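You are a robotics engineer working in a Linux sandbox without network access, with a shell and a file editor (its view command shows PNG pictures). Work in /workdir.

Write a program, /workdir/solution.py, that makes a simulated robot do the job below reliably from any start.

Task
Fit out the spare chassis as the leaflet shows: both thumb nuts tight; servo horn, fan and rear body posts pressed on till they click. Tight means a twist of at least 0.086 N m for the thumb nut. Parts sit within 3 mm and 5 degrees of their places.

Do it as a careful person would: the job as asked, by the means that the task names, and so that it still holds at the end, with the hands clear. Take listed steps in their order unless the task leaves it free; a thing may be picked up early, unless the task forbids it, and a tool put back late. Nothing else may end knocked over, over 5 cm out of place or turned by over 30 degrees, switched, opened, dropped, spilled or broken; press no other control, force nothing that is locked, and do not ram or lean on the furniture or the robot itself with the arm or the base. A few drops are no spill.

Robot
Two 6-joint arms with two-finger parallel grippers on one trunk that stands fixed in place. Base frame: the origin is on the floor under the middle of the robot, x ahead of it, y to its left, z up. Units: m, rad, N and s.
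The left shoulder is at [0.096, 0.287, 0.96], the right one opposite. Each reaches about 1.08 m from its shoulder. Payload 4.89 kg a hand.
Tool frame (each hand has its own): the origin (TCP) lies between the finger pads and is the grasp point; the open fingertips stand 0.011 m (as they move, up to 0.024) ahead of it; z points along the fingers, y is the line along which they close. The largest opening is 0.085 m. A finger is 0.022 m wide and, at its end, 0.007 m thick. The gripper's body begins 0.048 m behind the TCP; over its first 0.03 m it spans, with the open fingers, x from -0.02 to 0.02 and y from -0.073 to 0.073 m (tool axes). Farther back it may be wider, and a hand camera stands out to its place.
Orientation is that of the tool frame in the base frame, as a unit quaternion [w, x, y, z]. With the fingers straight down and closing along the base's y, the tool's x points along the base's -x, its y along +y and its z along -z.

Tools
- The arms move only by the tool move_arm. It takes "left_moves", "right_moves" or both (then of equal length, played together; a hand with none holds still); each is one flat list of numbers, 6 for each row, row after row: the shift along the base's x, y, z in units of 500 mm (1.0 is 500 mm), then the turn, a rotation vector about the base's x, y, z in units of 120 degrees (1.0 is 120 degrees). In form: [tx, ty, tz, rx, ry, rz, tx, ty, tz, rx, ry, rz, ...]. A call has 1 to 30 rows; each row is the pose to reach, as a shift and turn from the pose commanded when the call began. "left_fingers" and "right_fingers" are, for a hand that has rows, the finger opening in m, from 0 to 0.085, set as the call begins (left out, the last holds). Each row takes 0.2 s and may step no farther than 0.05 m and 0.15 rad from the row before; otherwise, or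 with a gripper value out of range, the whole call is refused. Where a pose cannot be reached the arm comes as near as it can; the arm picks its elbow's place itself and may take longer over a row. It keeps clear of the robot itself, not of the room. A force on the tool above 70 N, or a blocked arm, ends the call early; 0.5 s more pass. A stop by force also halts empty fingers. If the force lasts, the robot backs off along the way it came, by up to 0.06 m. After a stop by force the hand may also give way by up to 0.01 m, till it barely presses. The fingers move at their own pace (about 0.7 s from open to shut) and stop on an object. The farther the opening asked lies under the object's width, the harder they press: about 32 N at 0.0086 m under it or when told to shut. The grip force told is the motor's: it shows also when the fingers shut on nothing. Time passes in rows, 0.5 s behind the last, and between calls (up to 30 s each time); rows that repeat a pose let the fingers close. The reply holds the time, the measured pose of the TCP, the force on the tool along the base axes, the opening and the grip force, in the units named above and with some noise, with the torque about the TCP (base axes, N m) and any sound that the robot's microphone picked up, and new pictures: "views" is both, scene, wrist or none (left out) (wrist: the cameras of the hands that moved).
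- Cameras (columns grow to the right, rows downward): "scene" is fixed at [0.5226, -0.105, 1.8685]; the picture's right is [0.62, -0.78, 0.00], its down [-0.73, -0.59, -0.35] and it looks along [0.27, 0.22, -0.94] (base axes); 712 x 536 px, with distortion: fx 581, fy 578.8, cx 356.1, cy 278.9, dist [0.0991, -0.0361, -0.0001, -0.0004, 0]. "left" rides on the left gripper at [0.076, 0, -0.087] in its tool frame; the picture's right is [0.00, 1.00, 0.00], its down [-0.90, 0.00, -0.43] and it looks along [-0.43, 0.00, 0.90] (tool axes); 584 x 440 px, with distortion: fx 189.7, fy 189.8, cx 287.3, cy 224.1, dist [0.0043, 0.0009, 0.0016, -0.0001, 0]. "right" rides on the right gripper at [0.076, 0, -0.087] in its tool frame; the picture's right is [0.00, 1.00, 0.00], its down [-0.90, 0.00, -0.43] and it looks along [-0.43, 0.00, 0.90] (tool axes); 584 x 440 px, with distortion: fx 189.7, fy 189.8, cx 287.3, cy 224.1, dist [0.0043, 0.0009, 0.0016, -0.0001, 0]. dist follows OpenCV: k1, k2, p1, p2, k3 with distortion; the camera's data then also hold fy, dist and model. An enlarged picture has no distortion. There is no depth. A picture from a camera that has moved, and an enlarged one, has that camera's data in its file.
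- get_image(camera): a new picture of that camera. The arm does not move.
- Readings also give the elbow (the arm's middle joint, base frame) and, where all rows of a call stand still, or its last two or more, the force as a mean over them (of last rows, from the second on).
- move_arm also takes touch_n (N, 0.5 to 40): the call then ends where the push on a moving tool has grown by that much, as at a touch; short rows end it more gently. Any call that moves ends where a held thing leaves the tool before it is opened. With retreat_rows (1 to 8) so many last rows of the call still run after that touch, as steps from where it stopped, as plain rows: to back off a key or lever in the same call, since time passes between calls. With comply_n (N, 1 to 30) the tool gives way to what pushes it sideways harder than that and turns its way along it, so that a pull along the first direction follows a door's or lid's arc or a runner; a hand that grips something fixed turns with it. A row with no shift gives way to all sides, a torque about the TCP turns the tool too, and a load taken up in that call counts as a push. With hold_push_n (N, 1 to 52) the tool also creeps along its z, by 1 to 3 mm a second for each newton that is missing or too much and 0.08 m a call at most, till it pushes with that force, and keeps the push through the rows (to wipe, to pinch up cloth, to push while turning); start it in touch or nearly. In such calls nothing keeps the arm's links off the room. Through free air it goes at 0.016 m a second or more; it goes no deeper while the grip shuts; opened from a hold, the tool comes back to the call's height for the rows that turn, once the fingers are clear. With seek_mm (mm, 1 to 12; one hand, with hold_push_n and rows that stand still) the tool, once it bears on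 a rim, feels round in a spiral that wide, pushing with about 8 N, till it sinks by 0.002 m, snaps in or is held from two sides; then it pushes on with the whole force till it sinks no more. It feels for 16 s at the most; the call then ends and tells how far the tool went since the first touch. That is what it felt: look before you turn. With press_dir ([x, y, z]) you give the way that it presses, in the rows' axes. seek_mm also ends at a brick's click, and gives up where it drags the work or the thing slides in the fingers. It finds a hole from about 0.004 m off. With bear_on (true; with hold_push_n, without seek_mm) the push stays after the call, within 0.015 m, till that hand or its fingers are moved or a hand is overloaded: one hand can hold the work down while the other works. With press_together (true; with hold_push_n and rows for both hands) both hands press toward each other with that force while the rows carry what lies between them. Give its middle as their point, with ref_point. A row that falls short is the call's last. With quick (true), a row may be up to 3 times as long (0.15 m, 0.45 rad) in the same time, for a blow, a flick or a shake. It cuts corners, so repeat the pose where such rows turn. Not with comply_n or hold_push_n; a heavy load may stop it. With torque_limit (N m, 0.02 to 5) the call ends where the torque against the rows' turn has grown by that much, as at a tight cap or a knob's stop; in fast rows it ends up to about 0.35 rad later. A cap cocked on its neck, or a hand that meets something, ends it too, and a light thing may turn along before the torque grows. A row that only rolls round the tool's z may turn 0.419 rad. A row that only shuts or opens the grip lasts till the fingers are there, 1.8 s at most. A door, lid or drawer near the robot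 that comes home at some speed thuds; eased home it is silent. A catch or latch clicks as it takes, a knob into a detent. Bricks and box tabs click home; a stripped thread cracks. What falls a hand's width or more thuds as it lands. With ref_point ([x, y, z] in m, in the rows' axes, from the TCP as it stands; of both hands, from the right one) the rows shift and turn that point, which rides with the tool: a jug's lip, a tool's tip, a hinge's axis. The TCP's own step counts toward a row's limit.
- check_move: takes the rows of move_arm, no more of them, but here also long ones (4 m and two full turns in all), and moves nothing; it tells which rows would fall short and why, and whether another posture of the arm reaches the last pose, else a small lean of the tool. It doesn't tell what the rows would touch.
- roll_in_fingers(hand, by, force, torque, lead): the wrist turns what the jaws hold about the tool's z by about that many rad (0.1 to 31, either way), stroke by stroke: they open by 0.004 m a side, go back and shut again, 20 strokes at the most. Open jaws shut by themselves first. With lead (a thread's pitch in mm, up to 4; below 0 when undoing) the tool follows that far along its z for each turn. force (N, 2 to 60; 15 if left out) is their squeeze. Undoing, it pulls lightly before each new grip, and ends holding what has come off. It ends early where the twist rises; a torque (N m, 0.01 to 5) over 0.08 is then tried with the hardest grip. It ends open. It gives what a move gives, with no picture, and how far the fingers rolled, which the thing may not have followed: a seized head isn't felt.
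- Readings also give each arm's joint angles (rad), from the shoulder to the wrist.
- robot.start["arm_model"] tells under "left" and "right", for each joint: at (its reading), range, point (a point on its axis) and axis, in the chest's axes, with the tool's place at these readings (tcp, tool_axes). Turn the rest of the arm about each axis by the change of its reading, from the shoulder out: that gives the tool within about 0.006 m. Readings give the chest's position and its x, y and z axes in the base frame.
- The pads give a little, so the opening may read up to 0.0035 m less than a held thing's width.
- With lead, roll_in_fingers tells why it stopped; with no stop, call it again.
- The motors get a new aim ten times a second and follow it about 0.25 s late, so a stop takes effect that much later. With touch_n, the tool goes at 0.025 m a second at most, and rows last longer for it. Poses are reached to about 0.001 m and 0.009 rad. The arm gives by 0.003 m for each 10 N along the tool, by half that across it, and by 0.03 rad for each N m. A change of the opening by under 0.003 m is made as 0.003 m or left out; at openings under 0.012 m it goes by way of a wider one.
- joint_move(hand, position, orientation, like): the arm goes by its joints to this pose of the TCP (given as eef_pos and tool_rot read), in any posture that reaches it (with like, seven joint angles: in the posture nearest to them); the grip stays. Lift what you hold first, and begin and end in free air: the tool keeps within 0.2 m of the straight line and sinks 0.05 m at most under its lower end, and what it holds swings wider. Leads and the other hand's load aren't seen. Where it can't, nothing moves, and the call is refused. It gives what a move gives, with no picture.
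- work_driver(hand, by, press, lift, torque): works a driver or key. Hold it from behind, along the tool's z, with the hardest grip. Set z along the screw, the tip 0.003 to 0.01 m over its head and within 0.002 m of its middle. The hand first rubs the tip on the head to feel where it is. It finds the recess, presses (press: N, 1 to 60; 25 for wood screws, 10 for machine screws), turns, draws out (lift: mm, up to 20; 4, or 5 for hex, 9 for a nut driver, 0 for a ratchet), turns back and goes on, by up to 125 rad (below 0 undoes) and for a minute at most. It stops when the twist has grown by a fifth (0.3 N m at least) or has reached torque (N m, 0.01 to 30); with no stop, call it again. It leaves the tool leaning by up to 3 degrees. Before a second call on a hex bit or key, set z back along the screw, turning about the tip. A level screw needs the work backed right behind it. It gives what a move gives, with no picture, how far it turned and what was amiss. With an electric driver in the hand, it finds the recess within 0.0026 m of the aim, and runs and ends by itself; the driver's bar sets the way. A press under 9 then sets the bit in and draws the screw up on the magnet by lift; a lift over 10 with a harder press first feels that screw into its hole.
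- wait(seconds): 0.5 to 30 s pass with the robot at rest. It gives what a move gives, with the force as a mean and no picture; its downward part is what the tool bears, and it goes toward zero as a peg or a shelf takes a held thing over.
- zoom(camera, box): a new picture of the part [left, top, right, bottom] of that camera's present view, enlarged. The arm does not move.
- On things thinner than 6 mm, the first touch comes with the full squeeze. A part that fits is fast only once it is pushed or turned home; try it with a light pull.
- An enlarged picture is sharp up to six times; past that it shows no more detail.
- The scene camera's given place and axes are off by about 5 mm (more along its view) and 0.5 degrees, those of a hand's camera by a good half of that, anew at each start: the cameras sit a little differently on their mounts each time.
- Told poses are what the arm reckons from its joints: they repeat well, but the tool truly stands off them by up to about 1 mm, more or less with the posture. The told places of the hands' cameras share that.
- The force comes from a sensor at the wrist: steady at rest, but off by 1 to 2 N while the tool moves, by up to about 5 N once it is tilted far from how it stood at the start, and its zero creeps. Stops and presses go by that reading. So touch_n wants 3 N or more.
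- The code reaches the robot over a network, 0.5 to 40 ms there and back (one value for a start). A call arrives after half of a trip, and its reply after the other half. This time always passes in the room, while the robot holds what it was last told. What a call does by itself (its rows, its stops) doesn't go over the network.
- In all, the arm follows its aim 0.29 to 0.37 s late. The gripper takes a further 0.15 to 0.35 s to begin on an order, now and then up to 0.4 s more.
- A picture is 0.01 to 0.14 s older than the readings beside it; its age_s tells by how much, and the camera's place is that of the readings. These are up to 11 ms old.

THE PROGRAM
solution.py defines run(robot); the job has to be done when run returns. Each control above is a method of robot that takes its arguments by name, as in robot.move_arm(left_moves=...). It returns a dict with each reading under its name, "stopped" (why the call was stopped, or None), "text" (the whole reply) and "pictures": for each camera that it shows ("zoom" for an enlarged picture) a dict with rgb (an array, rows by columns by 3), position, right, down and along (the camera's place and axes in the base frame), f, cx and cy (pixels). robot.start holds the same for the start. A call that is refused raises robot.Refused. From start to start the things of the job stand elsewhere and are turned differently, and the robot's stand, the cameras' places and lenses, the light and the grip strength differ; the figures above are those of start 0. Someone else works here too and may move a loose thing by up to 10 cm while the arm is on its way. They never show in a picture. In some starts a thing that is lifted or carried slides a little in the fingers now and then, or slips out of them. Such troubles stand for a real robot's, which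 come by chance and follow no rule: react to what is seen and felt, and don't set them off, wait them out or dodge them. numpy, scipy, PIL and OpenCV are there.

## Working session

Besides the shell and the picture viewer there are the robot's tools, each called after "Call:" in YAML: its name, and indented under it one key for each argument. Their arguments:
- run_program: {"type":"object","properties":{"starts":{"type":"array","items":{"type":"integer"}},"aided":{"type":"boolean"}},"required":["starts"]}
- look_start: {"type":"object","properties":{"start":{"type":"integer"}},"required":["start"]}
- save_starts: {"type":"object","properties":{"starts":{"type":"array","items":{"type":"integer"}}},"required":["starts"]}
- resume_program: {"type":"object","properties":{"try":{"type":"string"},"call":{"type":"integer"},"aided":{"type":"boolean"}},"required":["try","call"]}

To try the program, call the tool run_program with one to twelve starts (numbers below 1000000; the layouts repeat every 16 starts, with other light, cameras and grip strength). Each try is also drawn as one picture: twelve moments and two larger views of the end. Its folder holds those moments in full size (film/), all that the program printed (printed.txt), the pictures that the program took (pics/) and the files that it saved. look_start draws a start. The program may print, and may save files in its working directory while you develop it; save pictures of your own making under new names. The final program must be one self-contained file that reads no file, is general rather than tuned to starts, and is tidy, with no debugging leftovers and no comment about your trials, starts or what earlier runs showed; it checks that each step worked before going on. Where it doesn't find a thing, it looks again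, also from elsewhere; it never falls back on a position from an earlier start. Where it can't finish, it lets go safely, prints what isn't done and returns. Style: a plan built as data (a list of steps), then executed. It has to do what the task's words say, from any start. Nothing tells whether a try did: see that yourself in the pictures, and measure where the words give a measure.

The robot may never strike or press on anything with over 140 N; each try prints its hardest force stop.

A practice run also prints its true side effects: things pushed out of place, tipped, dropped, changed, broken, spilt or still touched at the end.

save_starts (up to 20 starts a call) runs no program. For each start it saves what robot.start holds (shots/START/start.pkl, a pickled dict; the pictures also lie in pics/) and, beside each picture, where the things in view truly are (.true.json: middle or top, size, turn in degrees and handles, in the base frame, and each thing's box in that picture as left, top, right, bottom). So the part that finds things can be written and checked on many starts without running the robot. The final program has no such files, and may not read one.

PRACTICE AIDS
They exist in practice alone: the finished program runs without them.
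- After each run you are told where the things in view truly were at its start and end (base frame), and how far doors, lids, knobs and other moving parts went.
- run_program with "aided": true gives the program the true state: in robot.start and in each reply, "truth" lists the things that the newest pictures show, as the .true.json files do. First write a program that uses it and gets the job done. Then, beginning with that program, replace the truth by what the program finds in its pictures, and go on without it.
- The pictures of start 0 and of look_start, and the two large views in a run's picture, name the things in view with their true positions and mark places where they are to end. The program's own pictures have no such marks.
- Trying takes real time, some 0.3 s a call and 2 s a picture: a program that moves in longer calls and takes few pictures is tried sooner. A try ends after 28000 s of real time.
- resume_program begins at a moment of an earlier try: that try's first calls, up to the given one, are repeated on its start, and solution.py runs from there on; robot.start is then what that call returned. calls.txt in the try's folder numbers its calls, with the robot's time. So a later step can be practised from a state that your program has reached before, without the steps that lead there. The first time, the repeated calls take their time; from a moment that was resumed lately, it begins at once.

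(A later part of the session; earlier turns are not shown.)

```bash
cd /workdir && sed -n 800,1180p solution.py
```

```text
    chosen = []
    for _, place in sorted(found, key=lambda entry: -entry[0]):
        if on_table(place) and all(np.linalg.norm(place - other) > max(0.4 * kind.radius, 0.012) for other in chosen):
            chosen.append(place)
    return chosen


def search(kind, evidence, places, tumbled):
    """The matches for a thing at these places, best first: quality and pose."""
    matches = [(-1.0, None)]
    for place in places:
        near = [item for item in evidence if item.view.shows(item.view.project(place), -20)]
        rises = np.array([-6, 0, 6] if len(near) > 1 else [0]) * MM if kind.grips else []
        pose = scan(kind, near, place, max(0.55 * kind.radius, 0.012), attitudes(kind, tumbled), rises)[0]
        if match_quality(kind, near, pose) > matches[0][0] - 0.3:
            pose = polish(kind, near, pose, not tumbled)[1]
            matches = sorted(matches + [(match_quality(kind, near, pose), pose)], key=lambda match: -match[0])
    return [match for match in matches if match[0] > 0.05]


def fins_crosswise(views, pose):
    """Whether the speed control's fins run across the x of this pose."""
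    along, across = 0.0, 0.0
    for view in views:
        top = apply(pose, grid((11 * MM, 11 * MM, 0), (60, 60, 1)) + UP * 18 * MM).reshape(60, 60, 3)
        patch = cv2.remap(view.contrast.sum(2), view.project(top).astype(np.float32), None, cv2.INTER_LINEAR)
        along, across = along + patch.mean(0).var(), across + patch.mean(1).var()
    return along > across


def lettering(views, pose):
    """How many views show the receiver's lettering on the top of this pose, less those that show that face blank."""
    top = apply(pose, grid((13 * MM, 6 * MM, 0), (80, 40, 1)) + UP * RECEIVER.size[Z]).reshape(40, 80, 3)
    votes = 0
    for view in views:
        if unit(view.eye - top[20, 40]) @ pose[:3, Z] > 0.25:
            red = cv2.remap(view.rgb, view.project(top).astype(np.float32), None, cv2.INTER_LINEAR)[..., 0]
            votes += 1 if np.percentile(red, 92) > 1.9 * np.percentile(red, 25) else -1
    return votes


def refine(kind, evidence, pose, others):
    """Fits a rough pose to the edges; gives a merit of up to about 1, and the pose."""
    spacing = max(0.6 * MM, kind.radius / 50)
    sights = [item.view.sight(kind.model, others + [item.view.fingers], spacing) for item in evidence]
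    starts = [pose]
    if kind is CONTROL and fins_crosswise([item.view for item in evidence], pose):
        starts = [pose @ make_pose(rotation=spin(np.pi / 2))]
    if tilt_of(pose) < 20 * DEG:
        level = placed(kind, swing(starts[0][:3, 2], UP) @ starts[0][:3, :3], apply(pose, kind.middle))
        starts += [level] + [raised(level, TABLE - level[2, 3])] * int(level[2, 3] < TABLE + 4 * MM)
    slacks = ((3, 3, 3, 10, 10, 10), (3, 3, 3, 0.02, 0.02, 10), (3, 3, 0.1, 0.02, 0.02, 10))
    fits = [fit_edges(sights, start, slack) for start, slack in zip(starts, slacks)]
    hardly_tilted = len(fits) > 1 and tilt_of(fits[0][0]) * kind.radius < 0.9 * MM
    bonuses = (-0.15 * hardly_tilted - 0.08 * round(tilt_of(pose) / (90 * DEG)), 0.03, 0.06)
    return max(((0.6 * (share + bonus) + 0.5 * match_quality(kind, evidence, pose), pose)
                for (pose, share), bonus in zip(fits, bonuses)), key=lambda match: match[0])


def locate(kind, evidence, guess, others, may_tumble):
    """The exact pose of a part that close views show near a guess: merit and pose."""
    def best_of(poses):
        return max([best] + [refine(kind, evidence, polish(kind, evidence, pose, False)[1], others) for pose in poses],
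                   key=lambda match: match[0])

    best = refine(kind, evidence, guess, others)
    best = best_of([guess])
    for tumbled, count in ((False, 2), (True, 6))[:1 + may_tumble]:
        if best[0] < GOOD_MERIT or (kind is SERVO and not tumbled):
            middle = apply(best[1] if best[0] > 0.35 else guess, kind.middle)
            best = best_of(scan(kind, evidence, middle, 0.012, attitudes(kind, tumbled), RISES)[:count])
    if best[0] < GOOD_MERIT and tilt_of(best[1]) > 20 * DEG:
        best = best_of([placed(kind, best[1][:3, :3] @ turn(axis * np.pi), apply(best[1], kind.middle)) for axis in np.eye(3)])
    if tilt_of(best[1]) > 135 * DEG:
        twins = [refine(kind, evidence, kind.overturned(best[1], thickness), others) for thickness in (2.5 * MM, None)]
        best = max(best, *twins, key=lambda match: match[0])
    return best


# ---------------------------------------------------------------------------- the arms

DOWN = np.diag([-1.0, 1.0, -1.0])
CAMERA = make_pose((0.0763, 0, -0.0865), turn([0, -25.456 * DEG, 0]) @ spin(90 * DEG))
UPPER_ARM, FOREARM, SIDE_OFFSET, WRIST_LINK, TOOL_LENGTH = 0.425, 0.392, 0.134, 0.1, 0.242
MAX_STRETCH, MAX_ROLL = 0.806, 168 * DEG
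WIDE_OPEN = 0.085


def tool_turn(yaw, lean=0.0):
    """Fingers down, camera looking towards this yaw; a positive lean lifts the camera's side."""
    return spin(yaw) @ turn([0, lean, 0]) @ DOWN


class Arm:
    """One arm with its hand and camera."""

    def __init__(self, robot, name, readings):
        self.robot, self.name, self.readings = robot, name, readings
        self.side = 1 if name == "left" else -1
        chest = make_pose(readings["chest position"], np.array(readings["chest axes"]).T)
        self.base = apply(chest, np.array(readings["arm_model"][name]["point"][0]))
        self.offset = np.zeros(3)
        self.aim, self.trust = self.pose, 0
        self.clicked = False
        self.lens = readings["pictures"][name]
        self.mount_error = np.eye(4)
        self.mat_rgb = mat_colour(self.lens["rgb"], MAT_RGB / 2)

    @property
    def pose(self):
        w, x, y, z = self.readings[self.name + "_tool_rot"]
        return make_pose(self.readings[self.name + "_eef_pos"] - self.offset, Rotation.from_quat([x, y, z, w]).as_matrix())

    @property
    def width(self):
        return self.readings[self.name + "_gripper_width"]

    @property
    def squeezing(self):
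        """Whether the fingers bear on something hard."""
        return self.readings[self.name + "_grasp_force"] > 1.0 and self.width > MM

    @property
    def force(self):
        return np.array(self.readings[self.name + "_wrist_force"])

    @property
    def twist(self):
        """The torque against a clockwise turn, seen from above."""
        return self.readings[self.name + "_moment"][2]

    def posture(self, poses):
        """Stretch of the two long links, wrist roll, and points along wrist and forearm."""
        along = poses[..., :3, 2]
        wrist = poses[..., :3, 3] - TOOL_LENGTH * along - self.base
        radius = np.maximum(np.hypot(wrist[..., 0], wrist[..., 1]), SIDE_OFFSET)
        heading = np.arctan2(wrist[..., 1], wrist[..., 0]) + self.side * np.arcsin(SIDE_OFFSET / radius)
        outward = np.stack([np.cos(heading), np.sin(heading), 0 * heading], -1)
        across = np.cross(UP, outward)
        link = unit(np.cross(along, across))
        bend = wrist - WRIST_LINK * link
        roll = np.arctan2((link * poses[..., :3, 1]).sum(-1), -(link * poses[..., :3, 0]).sum(-1))
        end = bend + self.side * SIDE_OFFSET * across
        joints = np.stack([wrist, bend, (bend + end) / 2, end, 0.92 * end + 0.012 * UP, 0.84 * end + 0.024 * UP], -2)
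        return np.linalg.norm(end, axis=-1), roll, joints + self.base

    def reaches(self, poses):
        stretch, roll, _ = self.posture(poses)
        return (stretch < MAX_STRETCH) & (stretch > 0.3) & (abs(roll) < MAX_ROLL)

    def call(self, control, **arguments):
        try:
            reply = getattr(self.robot, control)(**arguments)
        except self.robot.Refused as refusal:
            raise Trouble(f"the robot refused a call ({refusal})") from refusal
        self.readings.update(reply)
        self.clicked |= any(line.startswith("heard") and ("snap" in line or "click" in line)
                            for line in reply["text"].splitlines())
        return reply.get("stopped")

    def path(self, start, end, stride):
        """Poses from start to end, turning the way round that the wrist allows."""
        leans = [swing(-UP, pose[:3, 2]) for pose in (start, end)]
        yaws = [turn_vector(lean.T @ pose[:3, :3] @ DOWN)[2] for lean, pose in zip(leans, (start, end))]
        first, last = map(turn_vector, leans)
        shift, short = end[:3, 3] - start[:3, 3], (yaws[1] - yaws[0] + np.pi) % (2 * np.pi) - np.pi
        for yaw in (short, short - np.copysign(2 * np.pi, short)):
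            angle = np.hypot(yaw, np.linalg.norm(last - first))
            count = int(max(np.linalg.norm(shift) / stride, angle / 0.125)) + 1
            poses = np.array([make_pose(start[:3, 3] + share * shift,
                                        turn(first + share * (last - first)) @ spin(yaws[0] + share * yaw) @ DOWN)
                              for share in np.linspace(0, 1, count + 1)])
            if abs(np.diff(self.posture(poses)[1])).max() < np.pi:
                break
        return list(poses[1:])

    def move(self, *goals, stride=0.045, **options):
        """Goes through the goals in turn; tells why it was stopped, if it was."""
        poses = []
        for goal in goals:
            poses += self.path(poses[-1] if poses else self.aim, goal, stride)
        return self.play(poses, **options)

    def roll(self, angle, opening, shift=np.zeros(3), **options):
        """Sets the fingers, then turns the hand clockwise about its own axis."""
        shares = np.linspace(0, 1, int(abs(angle) / 0.39) + 2)
        return self.play([shifted(self.aim @ make_pose(rotation=spin(angle * share)), shift * share) for share in shares],
                         opening, **options)

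    def play(self, poses, opening=None, **options):
        """Sends poses to the robot, one to a row."""
        if opening is not None:
            options[self.name + "_fingers"] = float(np.clip(opening, 0, WIDE_OPEN))
        while poses:
            turns = np.array([turn_vector(pose[:3, :3] @ self.aim[:3, :3].T) for pose in poses[:30]])
            count = max(1, np.cumprod(np.linalg.norm(turns, axis=1) < 2.8).sum())
            shifts = np.array(poses[:count])[:, :3, 3] - self.aim[:3, 3]
            rows = np.c_[shifts / 0.5, turns[:count] / (120 * DEG)]
            stopped = self.call("move_arm", **{self.name + "_moves": rows.ravel().tolist()}, **options)
            self.follow_aim(poses[:count], stopped, "hold_push_n" in options)
            poses = poses[count:]
            if stopped:
                return stopped
        return None

    def follow_aim(self, rows, stopped, pushed):
        """Keeps track of the commanded pose, which the joints' friction scatters the readings round."""
        span = rows[-1][:3, 3] - self.aim[:3, 3]
        self.aim = rows[-1]
        if stopped:
            self.aim = shifted(self.aim, unit(span) * (unit(span) @ (self.pose - self.aim)[:3, 3]))
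        if pushed or np.greater(difference(self.aim, self.pose), (0.002, 0.02)).any():
            self.lose_aim()
        elif not stopped and np.linalg.norm(span) > 0.012:
            self.trust = min(self.trust + 1, 6)
            error = turn_vector(self.pose[:3, :3] @ self.aim[:3, :3].T)
            self.aim = make_pose(self.aim[:3, 3] + (self.pose - self.aim)[:3, 3] / self.trust,
                                 turn(error / self.trust) @ self.aim[:3, :3])

    def lose_aim(self):
        self.aim, self.trust = self.pose, 0

    def travel(self, *goals, **options):
        """A move through free air, which has to arrive."""
        goals = [goal for goal, after in zip(goals, goals[1:]) if sum(difference(goal, after)) > 1e-4] + [goals[-1]]
        stopped = self.move(*goals, **options)
        for _ in range(3):
            if not stopped and difference(self.pose, goals[-1])[0] > 0.004 and np.linalg.norm(self.force) < 10:
                stopped = self.move(goals[-1])
        if stopped or difference(self.pose, goals[-1])[0] > 0.004:
            raise Trouble(f"the {self.name} arm did not arrive ({stopped})")

    def lower(self, height, touch=4.0):
        """Sinks straight down to this height of the TCP; tells whether it touched something first."""
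        return self.move(raised(self.aim, height - self.pose[2, 3]), stride=3 * MM, touch_n=touch)

    def set_fingers(self, opening):
        self.play([self.aim] * 2, opening)

    def press(self, push, **options):
        return self.play([self.aim] * 4, hold_push_n=push, press_dir=[0, 0, -1], **options)

    def look(self, points, most=6.0):
        """An enlarged picture that takes in these points."""
        self.call("wait", seconds=0.5)
        height, width = self.lens["rgb"].shape[:2]
        seen = apply(inverse(self.pose @ CAMERA @ self.mount_error), points)
        pixels = self.lens["f"] * seen[:, :2] / np.maximum(seen[:, 2:], 0.02) + [self.lens["cx"], self.lens["cy"]]
        size = np.array([width, height])
        pixels = np.clip(pixels, 0, size)
        box = size * min(1.0, max((np.ptp(pixels, axis=0) / size).max(), 1 / most))
        corner = np.clip((pixels.min(0) + pixels.max(0) - box) / 2, 0, size - box)
        self.call("zoom", camera=self.name, box=[int(value) for value in np.r_[corner, corner + box]])
        view = View(self.readings["pictures"]["zoom"], self)
        drift = self.pose[:3, 3] - view.hand[:3, 3]
        self.offset, self.aim = self.offset + drift, shifted(self.aim, -drift)
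        return view


# ---------------------------------------------------------------------------- planning grasps

MAP_CORNER, MAP_SHAPE = np.array([0.25, -0.85]), (1150, 1900)
SIDE_ROOM = ((1, 2.0), (2, 0.8), (3, 0.3), (5, 0.0))  # millimetres left beside the fingers, and their cost
CARRY_HEIGHT = TABLE + 0.085


def cells(points, size=1):
    index = (((points[..., :2] - MAP_CORNER) / MM + 0.5) / size).astype(np.int32)
    return tuple(np.clip(index[..., axis], 0, MAP_SHAPE[axis] // size - 1) for axis in (0, 1))


def disc(radius):
    return (np.hypot(*np.mgrid[-radius:radius + 1, -radius:radius + 1]) <= radius + 0.3).astype(np.uint8)


@lru_cache(maxsize=64)
def hand_points(gap_mm):
    """Points on the fingertips' corners, all over the fingers, and on the rest of the hand."""
    fingers = finger_model(gap_mm * MM)
    tips = np.concatenate([solid.corners for solid in fingers if solid.exact])
    slim = [solid.surface((2 if solid.corners[:, 2].max() > fingertip(gap_mm * MM) - 0.02 else 4) * MM) for solid in fingers]
    return tips[tips[:, 2] > 0][::2], np.concatenate(slim), np.concatenate([solid.surface(7 * MM) for solid in HAND_BODY])


class Relief:
    """The height of everything on the table, a cell to the millimetre."""

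    def __init__(self, known, clutter):
        heights = np.full(MAP_SHAPE, TABLE, np.float32)
        for model, pose in known:
            for solid in model:
                if solid.has_body:
                    self.add(heights, solid, pose)
        coarse = heights.reshape(-1, 10, MAP_SHAPE[1] // 10, 10).max((1, 3))
        heights = np.maximum(heights, np.kron(clutter, np.ones((10, 10), np.float32)))
        self.widened = {room: cv2.dilate(heights, disc(room)) for room, _ in SIDE_ROOM}
        self.coarse = np.maximum(coarse, clutter)
        self.for_travel = np.maximum(cv2.dilate(coarse, np.ones((3, 3), np.uint8)), clutter.clip(TABLE + 0.033))
        self.for_links = [(cv2.dilate(self.coarse, disc(radius)), below) for radius, below in ((4, 0.068), (7, 0.045))]

    @staticmethod
    def add(heights, solid, pose):
        rows, columns = cells(apply(pose, solid.corners))
        window = np.s_[rows.min():rows.max() + 1, columns.min():columns.max() + 1]
        places = np.moveaxis(np.mgrid[window], 0, -1) * MM + MAP_CORNER - pose[:2, 3]
        normals = solid.planes[:, :3] @ pose[:3, :3].T
        slopes = np.where(abs(normals[:, 2]) < 1e-4, 1e-4, normals[:, 2])
        levels = (0.2 * MM - solid.planes[:, 3] - places @ normals[:, :2].T) / slopes + pose[2, 3]
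        top, bottom = levels[..., slopes > 0].min(-1), levels[..., slopes < 0].max(-1)
        heights[window] = np.maximum(heights[window], np.where(top > bottom, top, 0))

    def ground(self, points):
        return self.widened[5][cells(points)]

    def above(self, points, room, margin=1.2 * MM):
        return (points[..., 2] > self.widened[room][cells(points)] + margin).all(-1)

    def links_clear(self, arm, poses):
        joints = arm.posture(poses)[2]
        return np.all([(joints[..., 2] > heights[cells(joints, 10)] + below).all(-1)
                       for heights, below in self.for_links], 0)

    def free(self, arm, poses, points):
        """At which poses the arm may travel, given points on its hand and load."""
        carried = points @ poses[:, :3, :3].swapaxes(1, 2) + poses[:, None, :3, 3]
        return ((carried[..., 2] > self.for_travel[cells(carried, 10)] + 0.012).all(1)
                & self.links_clear(arm, poses) & arm.reaches(poses))

    def crowding(self, pose, *gaps):
        """What it costs to have the hand here with these openings; infinite where it would touch."""
        points = [hand_points(round(gap / MM)) for gap in gaps]
        fingers = apply(pose, np.concatenate([part[1] for part in points]))
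        if not self.above(apply(pose, points[0][2]), 5, 4 * MM):
            return np.inf
        cost = next((cost for room, cost in SIDE_ROOM[::-1] if self.above(fingers, room)), np.inf)
        return cost + 0.3 * (not self.above(fingers, 1, 2.4 * MM))


@lru_cache(maxsize=None)
def grasps_of(kind, makeshift):
    """The ways to hold a part: poses of the TCP in its frame, widths, costs and families."""
    poses, widths, costs, families = [], [], [], []
    for grip in kind.grips + kind.makeshift_grips * makeshift:
        axis, middle, size, angles = grip
        block, size = make_pose(np.array(middle) * MM, turn(np.array(angles) * DEG)), np.array(size) * MM
        patch = grid(size / 2 * (np.arange(3) != axis), np.where(np.arange(3) == axis, 1, 17))
        area = np.prod(np.delete(size, axis))
        full_area = np.prod(np.minimum(np.delete(size, axis), (22 * MM, 14 * MM)))
        cost = 8 * size[axis] + 0.1 * abs(angles[Y]) + (grip not in kind.grips)
        for sign in BOTH[:2 if len(kind.symmetries) == 1 or axis == Z else 1]:
            for angle in np.arange(-180, 180, 7.5) * DEG:
                closing = np.eye(3)[axis] * sign
                along = turn(closing * angle) @ -np.eye(3)[Y if axis == Z else Z]
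                rotation = np.c_[np.cross(closing, along), closing, along]
                across, _, deep = (patch @ rotation).T
                for depth in np.arange(deep.min() + 4 * MM, min(deep.max() + 5 * MM, deep.min() + 0.04), 1.0 * MM):
                    for aside in np.array([0, 4, -4, 8, -8, 12, -12, 16, -16]) * MM:
                        outside = np.maximum(np.c_[abs(across - aside) - 5.9 * MM, deep - depth + 5 * MM], 0)
                        touched = (np.linalg.norm(outside, axis=1) < 5 * MM) & (deep > depth - 36 * MM)
                        hold = np.sqrt(touched.mean() * area / full_area)
                        if hold > 0.52:
                            off_centre = np.linalg.norm(patch[touched].mean(0)[:2])
                            tcp = aside * rotation[:, 0] + (depth - fingertip(size[axis])) * along
                            poses.append(block @ make_pose(tcp, rotation))
                            widths.append(size[axis])
                            costs.append(cost + 5 * max(0.0, 1 - hold) + 120 * off_centre + 20 * abs(aside))
                            families.append(hash((grip, sign, angle)))
    return tuple(map(np.array, (poses, widths, costs, families)))


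def lean_of(poses):
    return np.arccos(np.clip(-poses[..., 2, 2], -1, 1))


@dataclass
class Limits:
    """How a hand may stand at a part, in degrees, and the spare openings (m) that it may have, with their costs."""
    lean: float
    lean_cost: float
    slant: float
    spares: tuple = ((8 * MM, 0.0), (4 * MM, 0.1))
```

```bash
cd /workdir && sed -n 1180,1560p solution.py
```

```text
    spares: tuple = ((8 * MM, 0.0), (4 * MM, 0.1))


TAKING = Limits(62, 0.01, 33, ((12 * MM, 0.0), (8 * MM, 0.3), (5 * MM, 0.8)))
LEAVING, FITTING, FITTING_POST = Limits(62, 0.02, 47), Limits(16, 0.1, 10), Limits(50, 0.1, 10)


class Station:
    """The cost of having an arm's hand at a part, for every grasp and every pose the part may have."""

    def __init__(self, arm, relief, grasps, widths, poses, pose_costs, limits, lift):
        self.relief, self.spares = relief, limits.spares
        self.poses, self.grasps, self.widths = np.array(poses), grasps, widths
        axes = np.einsum("pk,gkj->gpj", self.poses[:, 2, :3], self.grasps[:, :3, :3])
        self.bounds = np.full(axes.shape[:2], np.inf)
        index = np.nonzero((-axes[..., Z] > np.cos(limits.lean * DEG)) & (abs(axes[..., Y]) < np.sin(limits.slant * DEG)))
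        hands = self.poses[index[1]] @ self.grasps[index[0]]
        lifted = hands.copy()
        lifted[:, 2, 3] += lift
        fit = arm.reaches(hands) & arm.reaches(lifted) & relief.links_clear(arm, hands)
        for width in np.unique(self.widths):
            chosen = fit & (self.widths[index[0]] == width)
            tips = hand_points(round(width / MM))[0] @ hands[chosen, :3, :3].swapaxes(1, 2) + hands[chosen, None, :3, 3]
            fit[chosen] = relief.above(tips, 1)
        stretch, roll, _ = arm.posture(hands)
        costs = (limits.lean_cost * lean_of(hands) / DEG + 30 * np.maximum(stretch - 0.775, 0) + 0.1 * abs(roll) ** 2 / 2
                 + np.broadcast_to(pose_costs, len(poses))[index[1]])
        self.bounds[index] = np.where(fit, costs, np.inf)

    def best(self, grasp):
        """Cost, pose of the part and opening of the fingers for the best way to use a grasp here."""
        best, width = (np.inf, None, None), self.widths[grasp]
        for option in np.argsort(self.bounds[grasp])[:40]:
            for spare, cost in self.spares:
                cost += self.bounds[grasp, option]
                if cost < best[0] and width + spare <= WIDE_OPEN:
                    cost += self.relief.crowding(self.poses[option] @ self.grasps[grasp], width, width + spare)
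                    if cost < best[0]:
                        best = (cost, self.poses[option], width + spare)
        return best


@dataclass
class Route:
    """How one arm takes a part from one pose to another."""
    cost: float
    arm: Arm
    family: int
    grasp: np.ndarray
    width: float
    source: np.ndarray
    opening: float
    target: np.ndarray
    release: float


def clears_part(kind, grasp, width):
    points = hand_points(round(width / MM) + 2)
    points = apply(grasp, np.concatenate(points[1:]))
    points = points[(abs(points - kind.middle) < kind.size / 2 + MM).all(1)]
    return not any(solid.contains(points, 0.7 * MM).any() for solid in kind.model if solid.has_body)


def best_route(arm, relief, part, targets, target_costs, limits, lift):
    """The cheapest grasp that serves both where a part is and at one of the targets, or None."""
    kind = part.kind
    poses, widths, costs, families = grasps_of(kind, limits is LEAVING)
    costs = costs + 0.8 * sum(families == family for family in part.failed_grasps)
    sources = [part.pose @ make_pose(rotation=symmetry) for symmetry in kind.symmetries]
    upward = np.unique(np.array(targets)[:, 2, :3].round(3), axis=0)
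    usable = np.flatnonzero((poses[:, :3, 2] @ upward.T).min(1) < -np.cos(limits.lean * DEG))
    source = Station(arm, relief, poses[usable], widths[usable], sources, 0, TAKING, 0.08)
    bounds = source.bounds.min(1) + costs[usable]
    order = np.argsort(bounds)[:np.isfinite(bounds).sum()]
    if limits is LEAVING:
        shortlist = {}
        for index, grasp in zip(order, usable[order]):
            members = shortlist.setdefault(families[grasp], [])
            if len(members) < 8 and clears_part(kind, poses[grasp], widths[grasp]) and source.best(index)[0] < np.inf:
                members.append(index)
        order = [index for members in shortlist.values() for index in members]
    if not len(order):
        return None
    usable, source.grasps, source.widths, source.bounds = (
        column[order] for column in (usable, source.grasps, source.widths, source.bounds))
    target = Station(arm, relief, source.grasps, source.widths, targets, target_costs, limits, lift)
    bounds = costs[usable] + source.bounds.min(1) + target.bounds.min(1)
    best = None
    for index in np.argsort(bounds)[:600]:
        grasp = usable[index]
        if bounds[index] >= (best.cost - 0.05 if best else np.inf):
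            break
        if clears_part(kind, poses[grasp], widths[grasp]):
            take = source.best(index)
            leave = target.best(index) if take[1] is not None else take
            cost = costs[grasp] + take[0] + leave[0]
            if cost < (best.cost if best else np.inf):
                best = Route(cost, arm, families[grasp], poses[grasp], widths[grasp], *take[1:], *leave[1:])
    return best


def thinned(points):
    return points[np.unique((points / (8 * MM)).round(), axis=0, return_index=True)[1]]


def way_to(arm, relief, goal, points):
    """Poses to pass on a free way to a goal: straight up, across, and straight down."""
    ends, unchecked = [], []
    for pose in (arm.aim, goal):
        column = np.array([raised(pose, height) for height in np.arange(0, 0.2, 0.01)])
        usable = max(1, np.cumprod(arm.reaches(column)).sum())
        free = np.flatnonzero(relief.free(arm, column, points)[:usable])
        ends.append(column[free[0] if len(free) else usable - 1])
        beside_wall = not len(free) and ends[-1][2, 3] > TABLE + 0.17
        unchecked.append(0.04 if beside_wall else 0.006)
    lowest = min(max(end[2, 3] for end in ends), TABLE + 0.125)
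    for pull in (0, 0.06, 0.14, 0.24):
        for level in (lowest, *(TABLE + np.array([0.125, 0.15, 0.18, 0.22, 0.3]))):
            over = [shifted(end, unit((arm.base - end[:3, 3]) * [1, 1, 0]) * pull + UP * max(0.0, level - end[2, 3]))
                    for end in ends]
            stops = [ends[0], *over, ends[1]]
            poses = np.array([pose for start, end in zip(stops, stops[1:]) for pose in arm.path(start, end, 0.012)])
            away = np.all([np.linalg.norm(poses[:, :3, 3] - end[:3, 3], axis=1) > near for end, near in zip(ends, unchecked)], 0)
            if not away.any() or relief.free(arm, poses[away], points).all():
                return stops + [goal]
    raise Trouble(f"the {arm.name} arm has no free way")


def viewpoints(arm, relief, point, baseline, nearest):
    """Two poses of the hand, side by side, that look at a point from near by; or None."""
    heading = np.arctan2(*(point - arm.base)[1::-1])
    hand = thinned(np.concatenate(hand_points(85)[1:]))
    for lean in np.array([0, -12, -24, -36, -48]) * DEG:
        for distance in nearest + np.array([0, 0.03, 0.07]):
            for yaw in heading + np.array([0, 30, -30]) * DEG:
                rotation = tool_turn(yaw, lean)
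                pair = np.array([make_pose(point - rotation @ (0.005, 0, distance) + s * 0.045 * baseline, rotation)
                                 for s in BOTH])
                if relief.free(arm, pair, hand).all():
                    return pair
    return None

# ---------------------------------------------------------------------------- the plan

@dataclass
class Step:
    """One part to fit: its place on the chassis (mm, degrees) and how it is made fast.

    entry is how far above its place it first meets what takes it, and proud how far above it
    may stand when the fingers let go; it then slides, or is screwed, the rest of the way. A part
    that sits on another names that one's kind as its base, and its place is in that one's frame.
    A nut's yaw is where the fingers begin each stroke, so as to pass the shock absorber.
    """
    name: str
    kind: Kind
    position: tuple
    entry: float
    fastening: str = "rest"
    yaw: float = 0.0
    base: Kind = CHASSIS
    proud: float = 0.0

    @property
    def place(self):
        return make_pose(np.array(self.position) * MM, spin(self.yaw * DEG))


PLAN = [
    Step("steering servo", SERVO, (-66.1, 45, 3), 12),
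    Step("servo horn", HORN, (-10, 0, 36.5), 4.5, "click", base=SERVO),
    Step("speed control", CONTROL, (32.2, 45, 3), 4),
    Step("receiver", RECEIVER, (-15, 45, 3), 4),
    Step("fan", FAN, (0, 0, 18), 3, "click", base=CONTROL),
    Step("front battery pack", PACK, (-36.2, -46.5, 3), 4),
    Step("rear battery pack", PACK, (36.2, -46.5, 3), 4),
    Step("battery strap", STRAP, (0, -46.5, 26), 12),
    Step("front thumb nut", NUT, (-81.1, -46.5, 28.5), 9.5, "screw", yaw=18, proud=5),
    Step("rear thumb nut", NUT, (81.1, -46.5, 28.5), 9.5, "screw", yaw=50, proud=5),
    Step("foam bumper", BUMPER, (-179.1, 0, 3), 69, "slide", proud=9),
    Step("bumper plate", PLATE, (-174.1, 0, 25), 47, yaw=90),
    Step("motor side body post", POST, (158.2, 27, 44), 10, "click"),
    Step("battery side body post", POST, (158.2, -27, 44), 10, "click"),
]
SEARCH_ORDER = [CHASSIS, WIDE_STAND, NARROW_STAND, BUMPER, PACK, PACK, STRAP, PLATE, SERVO, CONTROL, RECEIVER,
                FAN, HORN, POST, POST, NUT, NUT]


# ---------------------------------------------------------------------------- what is where

@dataclass(eq=False)
class Thing:
    """pose is None while it is not known; step is set once it is in its place, held while it is in a hand."""
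    kind: Kind
    pose: np.ndarray = None
    step: Step = None
    held: np.ndarray = None
    edges: tuple = None
    failed_grasps: list = field(default_factory=list)

    @property
    def middle(self):
        return apply(self.pose, self.kind.middle)

    def box(self, margin):
        """Points round the thing, for framing a picture."""
        return (apply(self.pose, self.kind.corners)[:, None] + grid((margin, margin, 0), (2, 2, 1))).reshape(-1, 3)

    def is_near(self, other):
        return np.linalg.norm(self.middle - other.middle) < self.kind.radius + other.kind.radius + 0.05


def tipped(kind, rests, tips):
    """Poses that touch the table at upright resting poses, tipped in each of these ways; overturned ones hang just above."""
    return [rest @ make_pose(UP * (5 * MM * (tip[2, 2] < -0.6) - (kind.corners @ tip[2]).min()), tip)
            for rest in rests for tip in tips]


def tip_of(pose):
    return levelled(pose, TABLE)[:3, :3].T @ pose[:3, :3]


def ways_to_leave(part):
    """Ways to tip a part as it is left on the mat, best first: so that it ends upright, on its side, or as it is."""
    kind, tilt = part.kind, tilt_of(part.pose) / DEG
    breadths = kind.size[[Y, X]]
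    toppling = np.arctan(breadths / kind.size[Z]) / DEG
    for angle in (88,) if kind is POST else (0, 15, 30, 42, 52) + (90, 108, 135) * int(tilt > 135):
        axes = np.flatnonzero(angle < toppling - 4 if angle < 80 else breadths < 0.05)
        if len(axes) and angle < max(tilt, 1) + 90 * (kind is POST):
            yield [turn(np.eye(3)[axis] * s * angle * DEG) for axis in axes for s in BOTH][:4 if angle else 1]
    yield [tip_of(part.pose)]


def cheapest(routes):
    return min(filter(None, routes), key=lambda route: route.cost, default=None)


class Bench:
    """The things on the table, as last seen."""

    def __init__(self):
        self.things = [Thing(kind) for kind in SEARCH_ORDER]
        self.chassis = self.things[0]
        self.mat = None
        self.clutter = np.full(np.array(MAP_SHAPE) // 10, TABLE, np.float32)

    def known(self, *without, near=None):
        """Placed models, from the lowest up; with near, only those about that thing."""
        things = [thing for thing in self.things
                  if thing.pose is not None and thing not in without and (near is None or thing.is_near(near))]
        things.sort(key=lambda thing: (bool(thing.kind.grips), thing.pose[2, 3]))
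        return [(thing.kind.model, thing.pose) for thing in things]

    def relief(self, *without):
        return Relief(self.known(*without), self.clutter)

    def on_table(self, place, margin=0.0):
        return cv2.pointPolygonTest(self.mat, (float(place[0]), float(place[1])), True) > margin

    def base_of(self, step):
        return next(thing for thing in self.things if thing.kind is step.base)

    def place_of(self, step):
        return self.base_of(step).pose @ step.place

    def riders(self, base):
        """The parts that have been fitted on a thing."""
        return [thing for thing in self.things if thing.step and (base is self.chassis or thing.step.base is base.kind)]

    def move(self, thing, pose):
        for rider in self.riders(thing):
            rider.pose = pose @ inverse(thing.pose) @ rider.pose
        thing.pose = pose

    def matches(self, thing, views, tumbled=False):
        """Where views show something like this thing, best first: quality and pose."""
        kind, unsure = thing.kind, [thing] + self.riders(thing)
        largest = 0.07 if kind.grips else 1 if kind is CHASSIS else 0.12
        evidence = [Evidence(view, self.known(*unsure), largest) for view in views]
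        places = likely_places(kind, evidence, self.on_table, self.relief(*unsure).ground)
        return search(kind, evidence, places[:5 if tumbled else 12], tumbled)

    def map_mat(self, views):
        places = []
        for view in views:
            teal = cv2.erode((view.colours[LABELS["mat"]] > 0.5).astype(np.uint8), np.ones((7, 7), np.uint8))
            places.append(view.on_plane(np.argwhere(teal)[::7, ::-1], TABLE)[:, :2])
        self.mat = cv2.convexHull(np.concatenate(places).astype(np.float32))

    def map_clutter(self, views):
        """Takes all the back of the table for a wall where no view shows it free."""
        places = np.moveaxis(np.indices(self.clutter.shape), 0, -1) * 10 * MM + MAP_CORNER + 5 * MM
        places = np.dstack([places, np.full(self.clutter.shape, TABLE)])
        free = places[..., 0] < BACK_OF_TABLE + 0.04
        for view in views:
            pixels = view.project(places)
            columns, rows = np.moveaxis(np.clip(pixels, 0, view.size - 1).astype(int), -1, 0)
            free |= view.shows(pixels) & ~Evidence(view, self.known(), 0.07).clutter[rows, columns]
        self.clutter[:] = np.where(free, TABLE, TABLE + 0.35)

    def resting_places(self, relief, kind, arms, towards):
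        """Poses, upright on the bare mat, where one of the arms can take a part with the fingers straight down."""
        spots = grid((0.16, 0.5, 0), (17, 51, 1)) + [0.78, 0.15, TABLE]
        spots = spots[[self.on_table(spot, kind.radius * 0.6 + 0.025) for spot in spots]]
        hands = np.array([make_pose(spot, DOWN) for spot in spots])
        spots = spots[np.min([arm.posture(hands)[0] for arm in arms], 0) < 0.76]
        footprint = grid((*kind.size[:2] / 2 + 0.022, 0), (13, 13, 1)) + kind.middle * [1, 1, 0]
        poses = []
        for rotation in turns_about_z(24):
            bare = spots[(relief.coarse[cells(spots[:, None] + footprint @ rotation.T, 10)] < TABLE + MM).all(1)]
            chosen = []
            for spot in bare[np.argsort(np.linalg.norm(bare - towards, axis=1))]:
                if len(chosen) < 14 and all(np.linalg.norm(spot - other) > 0.07 for other in chosen):
                    chosen.append(spot)
            poses += [make_pose(spot, rotation) for spot in chosen]
        return poses

    def place_aside(self, arm, part):
        """The nearest free spot where a held part can be put down just as it hangs in the hand."""
        relief, pose = self.relief(part), arm.pose @ part.held
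        targets = tipped(part.kind, self.resting_places(relief, part.kind, [arm], pose[:3, 3]), [tip_of(pose)])
        for target in sorted(targets, key=lambda target: np.dot(difference(target, pose), (1, 0.1))):
            hand = raised(target @ inverse(part.held), 0.01)
            if (arm.reaches(hand) and arm.reaches(raised(hand, 0.08)) and relief.links_clear(arm, hand)
                    and relief.crowding(hand, arm.width + 8 * MM) < np.inf):
                return target
        raise Trouble(f"there is no room to put the {part.kind.name} down")

    def route(self, arms, part, step):
        """The best way on for a part, and whether it leads to the part's place or to a stop on the mat."""
        kind, relief, place = part.kind, self.relief(part), self.place_of(step)
        places = [place @ make_pose(UP * step.proud * MM, symmetry) for symmetry in kind.symmetries]
        limits = FITTING_POST if kind is POST else FITTING
        lift = max(CARRY_HEIGHT - place[2, 3], (step.entry + 15) * MM)

        def direct(thing):
            return cheapest(best_route(arm, relief, thing, places, 0, limits, lift) for arm in arms)

        route = direct(part)
        if route:
            return route, True
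        above = make_pose(place[:3, 3] + UP * lift, DOWN)
        finishers = [arm for arm in arms if arm.posture(above)[0] < MAX_STRETCH] or arms
        rests = self.resting_places(relief, kind, finishers, (part.middle + place[:3, 3]) / 2)
        for tips in ways_to_leave(part):
            targets = tipped(kind, rests, tips)
            for _ in range(3):
                costs = [2 * np.linalg.norm(target[:3, 3] - place[:3, 3]) for target in targets]
                route = targets and cheapest(best_route(arm, relief, part, targets, costs, LEAVING, 0.09) for arm in arms)
                if not route:
                    break
                if (tilt_of(route.target) > DEG and kind is not POST) or direct(Thing(kind, route.target)):
                    return route, False
                targets = [target for target in targets if difference(target, route.target)[0] > 0.04]
        raise Trouble(f"there is no way to take the {kind.name}")


# ---------------------------------------------------------------------------- doing the job

PARKING = {"right": make_pose((0.55, -0.5, 1.1), DOWN), "left": make_pose((0.55, 0.6, 1.1), DOWN)}
OVERVIEW = (("right", -0.22), ("left", 0.15), ("left", 0.52))
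ATTEMPTS = 12
SQUEEZE = 20 * MM
HEAVIEST_PART = 5.0
SETTLING, SLIPPING = (0.5, 0.3, 0.15, 0.2, 0.3, 0.4), (0.7, 0.3, 2, 0.2, 3, 0.4)
SLIPS = [(slide * MM, swung * DEG) for slide in (0, 2, 4, 6, 9, -2, -5) for swung in (0, 6, -6)]
PECKS = [turn @ [0, reach * MM, 0] for reach, count in ((0.9, 6), (1.7, 10)) for turn in turns_about_z(count)]
PUSHES = (10, 16, 22, 30, 40)
STROKE, MOST_STROKES = 68 * DEG, 48
NUT_LOOSE, NUT_LIGHT, NUT_FIRM = 22 * MM, 12 * MM, 0.0
SNUG, TIGHT_ENOUGH, TIGHT = 0.05, 0.11, 0.14


def round_about(point, reach):
    return grid((reach, reach, 0), (2, 2, 1)) + point


def way_out(hand):
    """The most upward direction that runs between the fingers."""
    return unit(UP - hand[:3, Y] * hand[2, Y])
```

```bash
cd /workdir && sed -n 1560,1840p solution.py
```

```text
class Job:
    """The arms, what they know of the bench, and the moves that every step is made of."""

    def __init__(self, robot):
        self.readings = dict(robot.start)
        self.arms = {name: Arm(robot, name, self.readings) for name in PARKING}
        self.bench = Bench()
        self.active = None
        self.grip_width, self.idle_force = 0.0, np.zeros(3)
        self.chassis_lost = False

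    # ------------------------------------------------------------------------ getting about

    def go(self, arm, goal, opening=None, load=None):
        """Takes a hand to a pose by a free way, with the other arm parked."""
        if self.active not in (None, arm):
            self.park()
        self.active = arm
        gaps = {round(gap / MM) for gap in (arm.width, opening) if gap is not None}
        points = [part for gap in gaps for part in hand_points(gap)[1:]]
        if load:
            points += [apply(load.held, solid.surface(7 * MM)) for solid in load.kind.model if solid.has_body]
        way = way_to(arm, self.bench.relief(load), goal, thinned(np.concatenate(points)))
        if opening is not None and way[0][2, 3] > arm.aim[2, 3] + MM:
            arm.travel(way[0])
        arm.travel(*way, opening=opening)
        self.idle_force = arm.force

    def park(self):
        if self.active:
            self.go(self.active, PARKING[self.active.name])
        self.active = None

    # ------------------------------------------------------------------------ looking

    def calibrate(self, arm):
        """Finds how the hand's camera sits, from its own finger pads."""
        views = []
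        for opening in (0.06, 0.025):
            arm.set_fingers(opening)
            pads = np.concatenate([solid.corners for solid in finger_model(opening) if solid.exact])
            views.append(arm.look(apply(arm.pose, np.r_[pads + 8 * MM, pads - [8 * MM, 8 * MM, 0]])))
        arm.set_fingers(WIDE_OPEN)
        error, share = mount_error(views)
        if share < 0.7:
            raise Trouble(f"the {arm.name} camera does not show its fingers")
        arm.mount_error = error

    def overview(self, aside=0.0):
        """Pictures of the whole table."""
        views = []
        for name, y in OVERVIEW:
            arm = self.arms[name]
            self.go(arm, make_pose((0.816 - abs(aside) / 2, y + aside, 1.073), DOWN), WIDE_OPEN)
            if np.array_equal(arm.mount_error, np.eye(4)):
                self.calibrate(arm)
            views.append(arm.look(grid((0.27, 0.3, 0), (2, 2, 1)) + [0.84, y, TABLE]))
        return views

    def survey(self):
        """Finds the chassis and every other thing on the table, going close to those that are in doubt."""
        bench = self.bench
        for aside in (0.0, 0.06, -0.06):
            doubtful = []
            try:
                views = self.overview(aside)
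            except Trouble as trouble:
                print(f"Looking over the table: {trouble}.")
                continue
            bench.map_mat(views)
            for thing in bench.things:
                quality, thing.pose = next(iter(bench.matches(thing, views)), (0.0, None))
                doubtful += [thing] * bool(thing.kind.grips and quality < 0.5 + 0.2 * (thing.kind is POST))
            if bench.chassis.pose is not None and self.refit(bench.chassis, views, 6 * MM):
                break
        else:
            raise Trouble("the chassis was not found")
        bench.map_clutter(views)
        for part in sorted(doubtful, key=lambda part: -part.kind.size[Z]):
            try:
                self.find(part)
            except Trouble as trouble:
                print(f"Looking over the table: {trouble}.")

    def views_of(self, point, frame, baseline=np.eye(3)[1], distance=0.10):
        """Two pictures of a point from different sides, each taking in the frame; none where no arm gets there."""
        relief = self.bench.relief()
        for arm in sorted(self.arms.values(), key=lambda arm: np.linalg.norm(arm.base - point) - 0.1 * (arm is self.active)):
            pair = viewpoints(arm, relief, point, baseline, distance)
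            if pair is not None:
                views = []
                for pose in sorted(pair, key=lambda pose: difference(pose, arm.aim)[0]):
                    self.go(arm, pose, WIDE_OPEN)
                    views.append(arm.look(frame))
                return views
        return []

    def inspect(self, part, may_tumble=True):
        """Looks at a part from near by to find just how it lies; gives the merit of what was found."""
        bench = self.bench
        longest = part.pose[:3, part.kind.size[:2].argmax()]
        baseline = unit(np.cross(UP, longest)) if abs(longest[2]) < 0.9 else np.eye(3)[1]
        views = self.views_of(part.middle, part.box(0.025), baseline)
        if not views:
            return 0.0
        for thing in bench.things:
            if not thing.kind.grips and thing.pose is not None and thing.is_near(part):
                self.refit(thing, views, 3 * MM)
        evidence = [Evidence(view, bench.known(part)) for view in views]
        merit, pose = locate(part.kind, evidence, part.pose, bench.known(part, near=part), may_tumble)
        if merit > FAIR_MERIT:
            twins = [pose, part.kind.overturned(pose)]
            if part.kind is RECEIVER:
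                pose = max(twins, key=lambda twin: lettering(views, twin))
            elif part.kind.two_faced:
                pose = max(twins, key=lambda twin: twin[:3, Z] @ part.pose[:3, Z])
            part.pose = pose
        return merit

    def guesses(self, part, where):
        """Poses where a part may be: near a point, or, for a number, in an overview taken so far aside."""
        part.pose = None
        views = self.views_of(where, round_about(where, 0.13), distance=0.16) if np.ndim(where) else self.overview(where)
        matches = self.bench.matches(part, views) if views else []
        if views and (not matches or matches[0][0] < 0.5):
            matches = sorted(matches + self.bench.matches(part, views, True), key=lambda match: -match[0])
        return [pose for quality, pose in matches[:3] if quality > 0.15]

    def find(self, part):
        """Makes sure where a loose part is, searching ever wider for it if need be."""
        on_chassis = [apply(self.bench.chassis.pose, np.array([x, 0, 0.02])) for x in (-0.09, 0.09)]
        searches = [(None, SURE_MERIT), (part.middle, SURE_MERIT)] if part.pose is not None else []
        searches += [(0.0, FAIR_MERIT + 0.05)] + [(where, FAIR_MERIT) for where in (*on_chassis, 0.09, -0.09)]
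        best = (0.0, None)
        for where, enough in searches:
            for part.pose in [part.pose] if where is None else self.guesses(part, where):
                if best[0] < SURE_MERIT:
                    best = max(best, (self.inspect(part), part.pose), key=lambda match: match[0])
            if best[0] > enough:
                part.pose = best[1]
                return
        part.pose = None
        raise Trouble(f"the {part.kind.name} was not found")

    def find_chassis(self):
        for aside in (0.0, 0.06, -0.06):
            views = self.overview(aside)
            for _, pose in self.bench.matches(self.bench.chassis, views)[:2]:
                self.bench.move(self.bench.chassis, pose)
                if self.refit(self.bench.chassis, views, 6 * MM):
                    self.chassis_lost = False
                    return
        raise Trouble("the chassis was not found")

    def sight(self, view, thing):
        """A thing in a view, with what may hide it there."""
        return view.sight(thing.kind.model, self.bench.known(thing, near=thing) + [view.fingers])

    def refit(self, thing, views, reach):
        """Follows a thing that lies level and may have shifted a little; tells whether it was seen."""
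        height = self.bench.place_of(thing.step)[2, 3] if thing.step else TABLE
        pose, share = fit_edges([self.sight(view, thing) for view in views], thing.pose, (3, 3, 0.3, 0.05, 0.05, 1),
                                reach, levelled(thing.pose, height))
        if share > 0.5:
            self.bench.move(thing, pose)
        return share > 0.5

    def follow_chassis(self, *views):
        self.chassis_lost = not any(self.refit(self.bench.chassis, views, reach * MM) for reach in (3, 8))
        if self.chassis_lost:
            raise Trouble("the chassis is not where it was")

    def learn_held(self, view, part):
        """Notes how a part that was just gripped sits in the fingers, and the edges that show on it."""
        part.pose = view.hand @ part.held
        if not part.kind.squash:
            pose, share = fit_edges([self.sight(view, part)], part.pose, SETTLING, 1.5 * MM, axes=view.hand[:3, :3])
            part.pose = pose if share > 0.5 else part.pose
        part.held, part.edges = inverse(view.hand) @ part.pose, view.edges_on(part.kind.model, part.pose)
        if len(part.edges[0]) < 30:
            raise Trouble(f"the {part.kind.name} does not show in the fingers")

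    def follow_held(self, view, part):
        """Finds how the part sits in the fingers, where it may have slid or swung; tells whether it was seen."""
        part.pose = expected = view.hand @ part.held
        sights, axes = [(view, lambda pose: part.edges)], view.hand[:3, :3]
        pose, share = fit_edges(sights, expected, SETTLING, 1 * MM, axes=axes)
        pinch = apply(view.hand, UP * (fingertip(view.width) - 5 * MM))
        for slide, swung in SLIPS:
            start = make_pose(pinch - UP * slide, turn(axes[:, 1] * swung)) @ shifted(expected, -pinch)
            other = fit_edges(sights, start, SLIPPING, 1.5 * MM, axes=axes)
            if other[1] - 0.1 > share:
                pose, share = other[0], other[1] - 0.1
        if share > 0.4:
            part.pose, part.held = pose, inverse(view.hand) @ pose
        return share > 0.4

    # ------------------------------------------------------------------------ handling

    def pick(self, part, route):
        arm, kind = route.arm, part.kind
        part.pose = route.source
        hand = part.pose @ route.grasp
        back = way_out(hand)
        self.go(arm, shifted(hand, back * 0.05), route.opening)
        view = arm.look(part.box(0.01))
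        pose, share = fit_edges([self.sight(view, part)], part.pose, (2, 2, 0.2, 0.3, 0.3, 2))
        if share < 0.45:
            raise Trouble(f"the {kind.name} is no longer where it was")
        part.pose, hand = pose, pose @ route.grasp
        arm.travel(shifted(hand, back * 0.035))
        if arm.move(hand, stride=5 * MM, touch_n=4) and arm.pose[2, 3] > hand[2, 3] + 1.5 * MM:
            raise Trouble(f"the fingers met something on the way to the {kind.name}")
        held = inverse(arm.pose) @ part.pose
        held[1, 3] = inverse(route.grasp)[1, 3]
        if kind.squash:
            arm.set_fingers(route.width + 2 * MM)
            arm.set_fingers(route.width - kind.squash)
            arm.call("wait", seconds=2.0)
        else:
            arm.set_fingers(route.width - SQUEEZE)
        view = arm.look(part.box(0.004), 3.2)
        if not ((arm.squeezing or kind.squash) and -4 * MM - kind.squash < arm.width - route.width < 2 * MM):
            arm.set_fingers(max(route.opening, arm.width + 5 * MM))
            raise Trouble(f"the fingers did not close on the {kind.name}")
        part.held, self.grip_width = held, arm.width
        self.learn_held(view, part)

    def still_held(self, arm, part):
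        """Whether the fingers' readings are as they were; those of a soft part tell nothing."""
        return part.kind.squash or (arm.squeezing and abs(arm.width - self.grip_width) < 1.5 * MM)

    def shows_in_hand(self, arm, part):
        return self.follow_held(arm.look(apply(arm.pose @ part.held, part.kind.corners), 3), part)

    def is_fast(self, arm, part, step):
        """Whether a gripped part has already clicked or been screwed into its place, as a light pull shows."""
        at_place = np.linalg.norm(part.middle - apply(self.bench.place_of(step), part.kind.middle)) < 7 * MM
        return (at_place and step.fastening in ("click", "screw")
                and arm.move(raised(arm.aim, 0.01), stride=3 * MM, touch_n=4) and self.still_held(arm, part))

    def lift(self, arm, height):
        """Lifts a gripped part; tells whether it came free. One that is caught is lowered again."""
        start = arm.pose[2, 3]
        arm.travel(raised(arm.aim, height), stride=5 * MM)
        caught = self.idle_force[2] - arm.force[2] > HEAVIEST_PART
        if caught:
            arm.lower(start)
        return not caught

    def carry(self, arm, part, pose):
        """Brings a held part to a pose."""
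        self.go(arm, pose @ inverse(part.held), load=part)
        if not self.still_held(arm, part):
            raise Trouble(f"the {part.kind.name} slipped in the fingers")

    def let_go(self, arm, part, opening):
        part.pose, part.held = arm.pose @ part.held, None
        arm.set_fingers(opening)
        arm.travel(shifted(arm.aim, way_out(arm.aim) * 0.035), stride=0.015)

    def touch_down(self, arm, part, opening):
        """Lowers a part by feel on to the mat below it, and lets go."""
        arm.lower(arm.pose[2, 3] - apply(arm.pose @ part.held, part.kind.corners)[:, 2].min() + TABLE - 3 * MM, 3)
        self.let_go(arm, part, opening)

    def set_down(self, arm, part, target, opening):
        """Leaves a part on the mat, to take it again another way."""
        self.carry(arm, part, raised(target, 0.03))
        self.shows_in_hand(arm, part)
        hand = target @ inverse(part.held)
        if arm.reaches(hand) and lean_of(hand) < 65 * DEG:
            arm.travel(raised(hand, 0.022))
        self.touch_down(arm, part, opening)

    def line_up(self, arm, part, step, turned):
        """Brings a held part right over its place, looking at both on the way down."""
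        bench, height, views = self.bench, (step.entry + 7) * MM, []
        clear = max(CARRY_HEIGHT - bench.place_of(step)[2, 3], height + (35 if step.base is not CHASSIS else 8) * MM)
```

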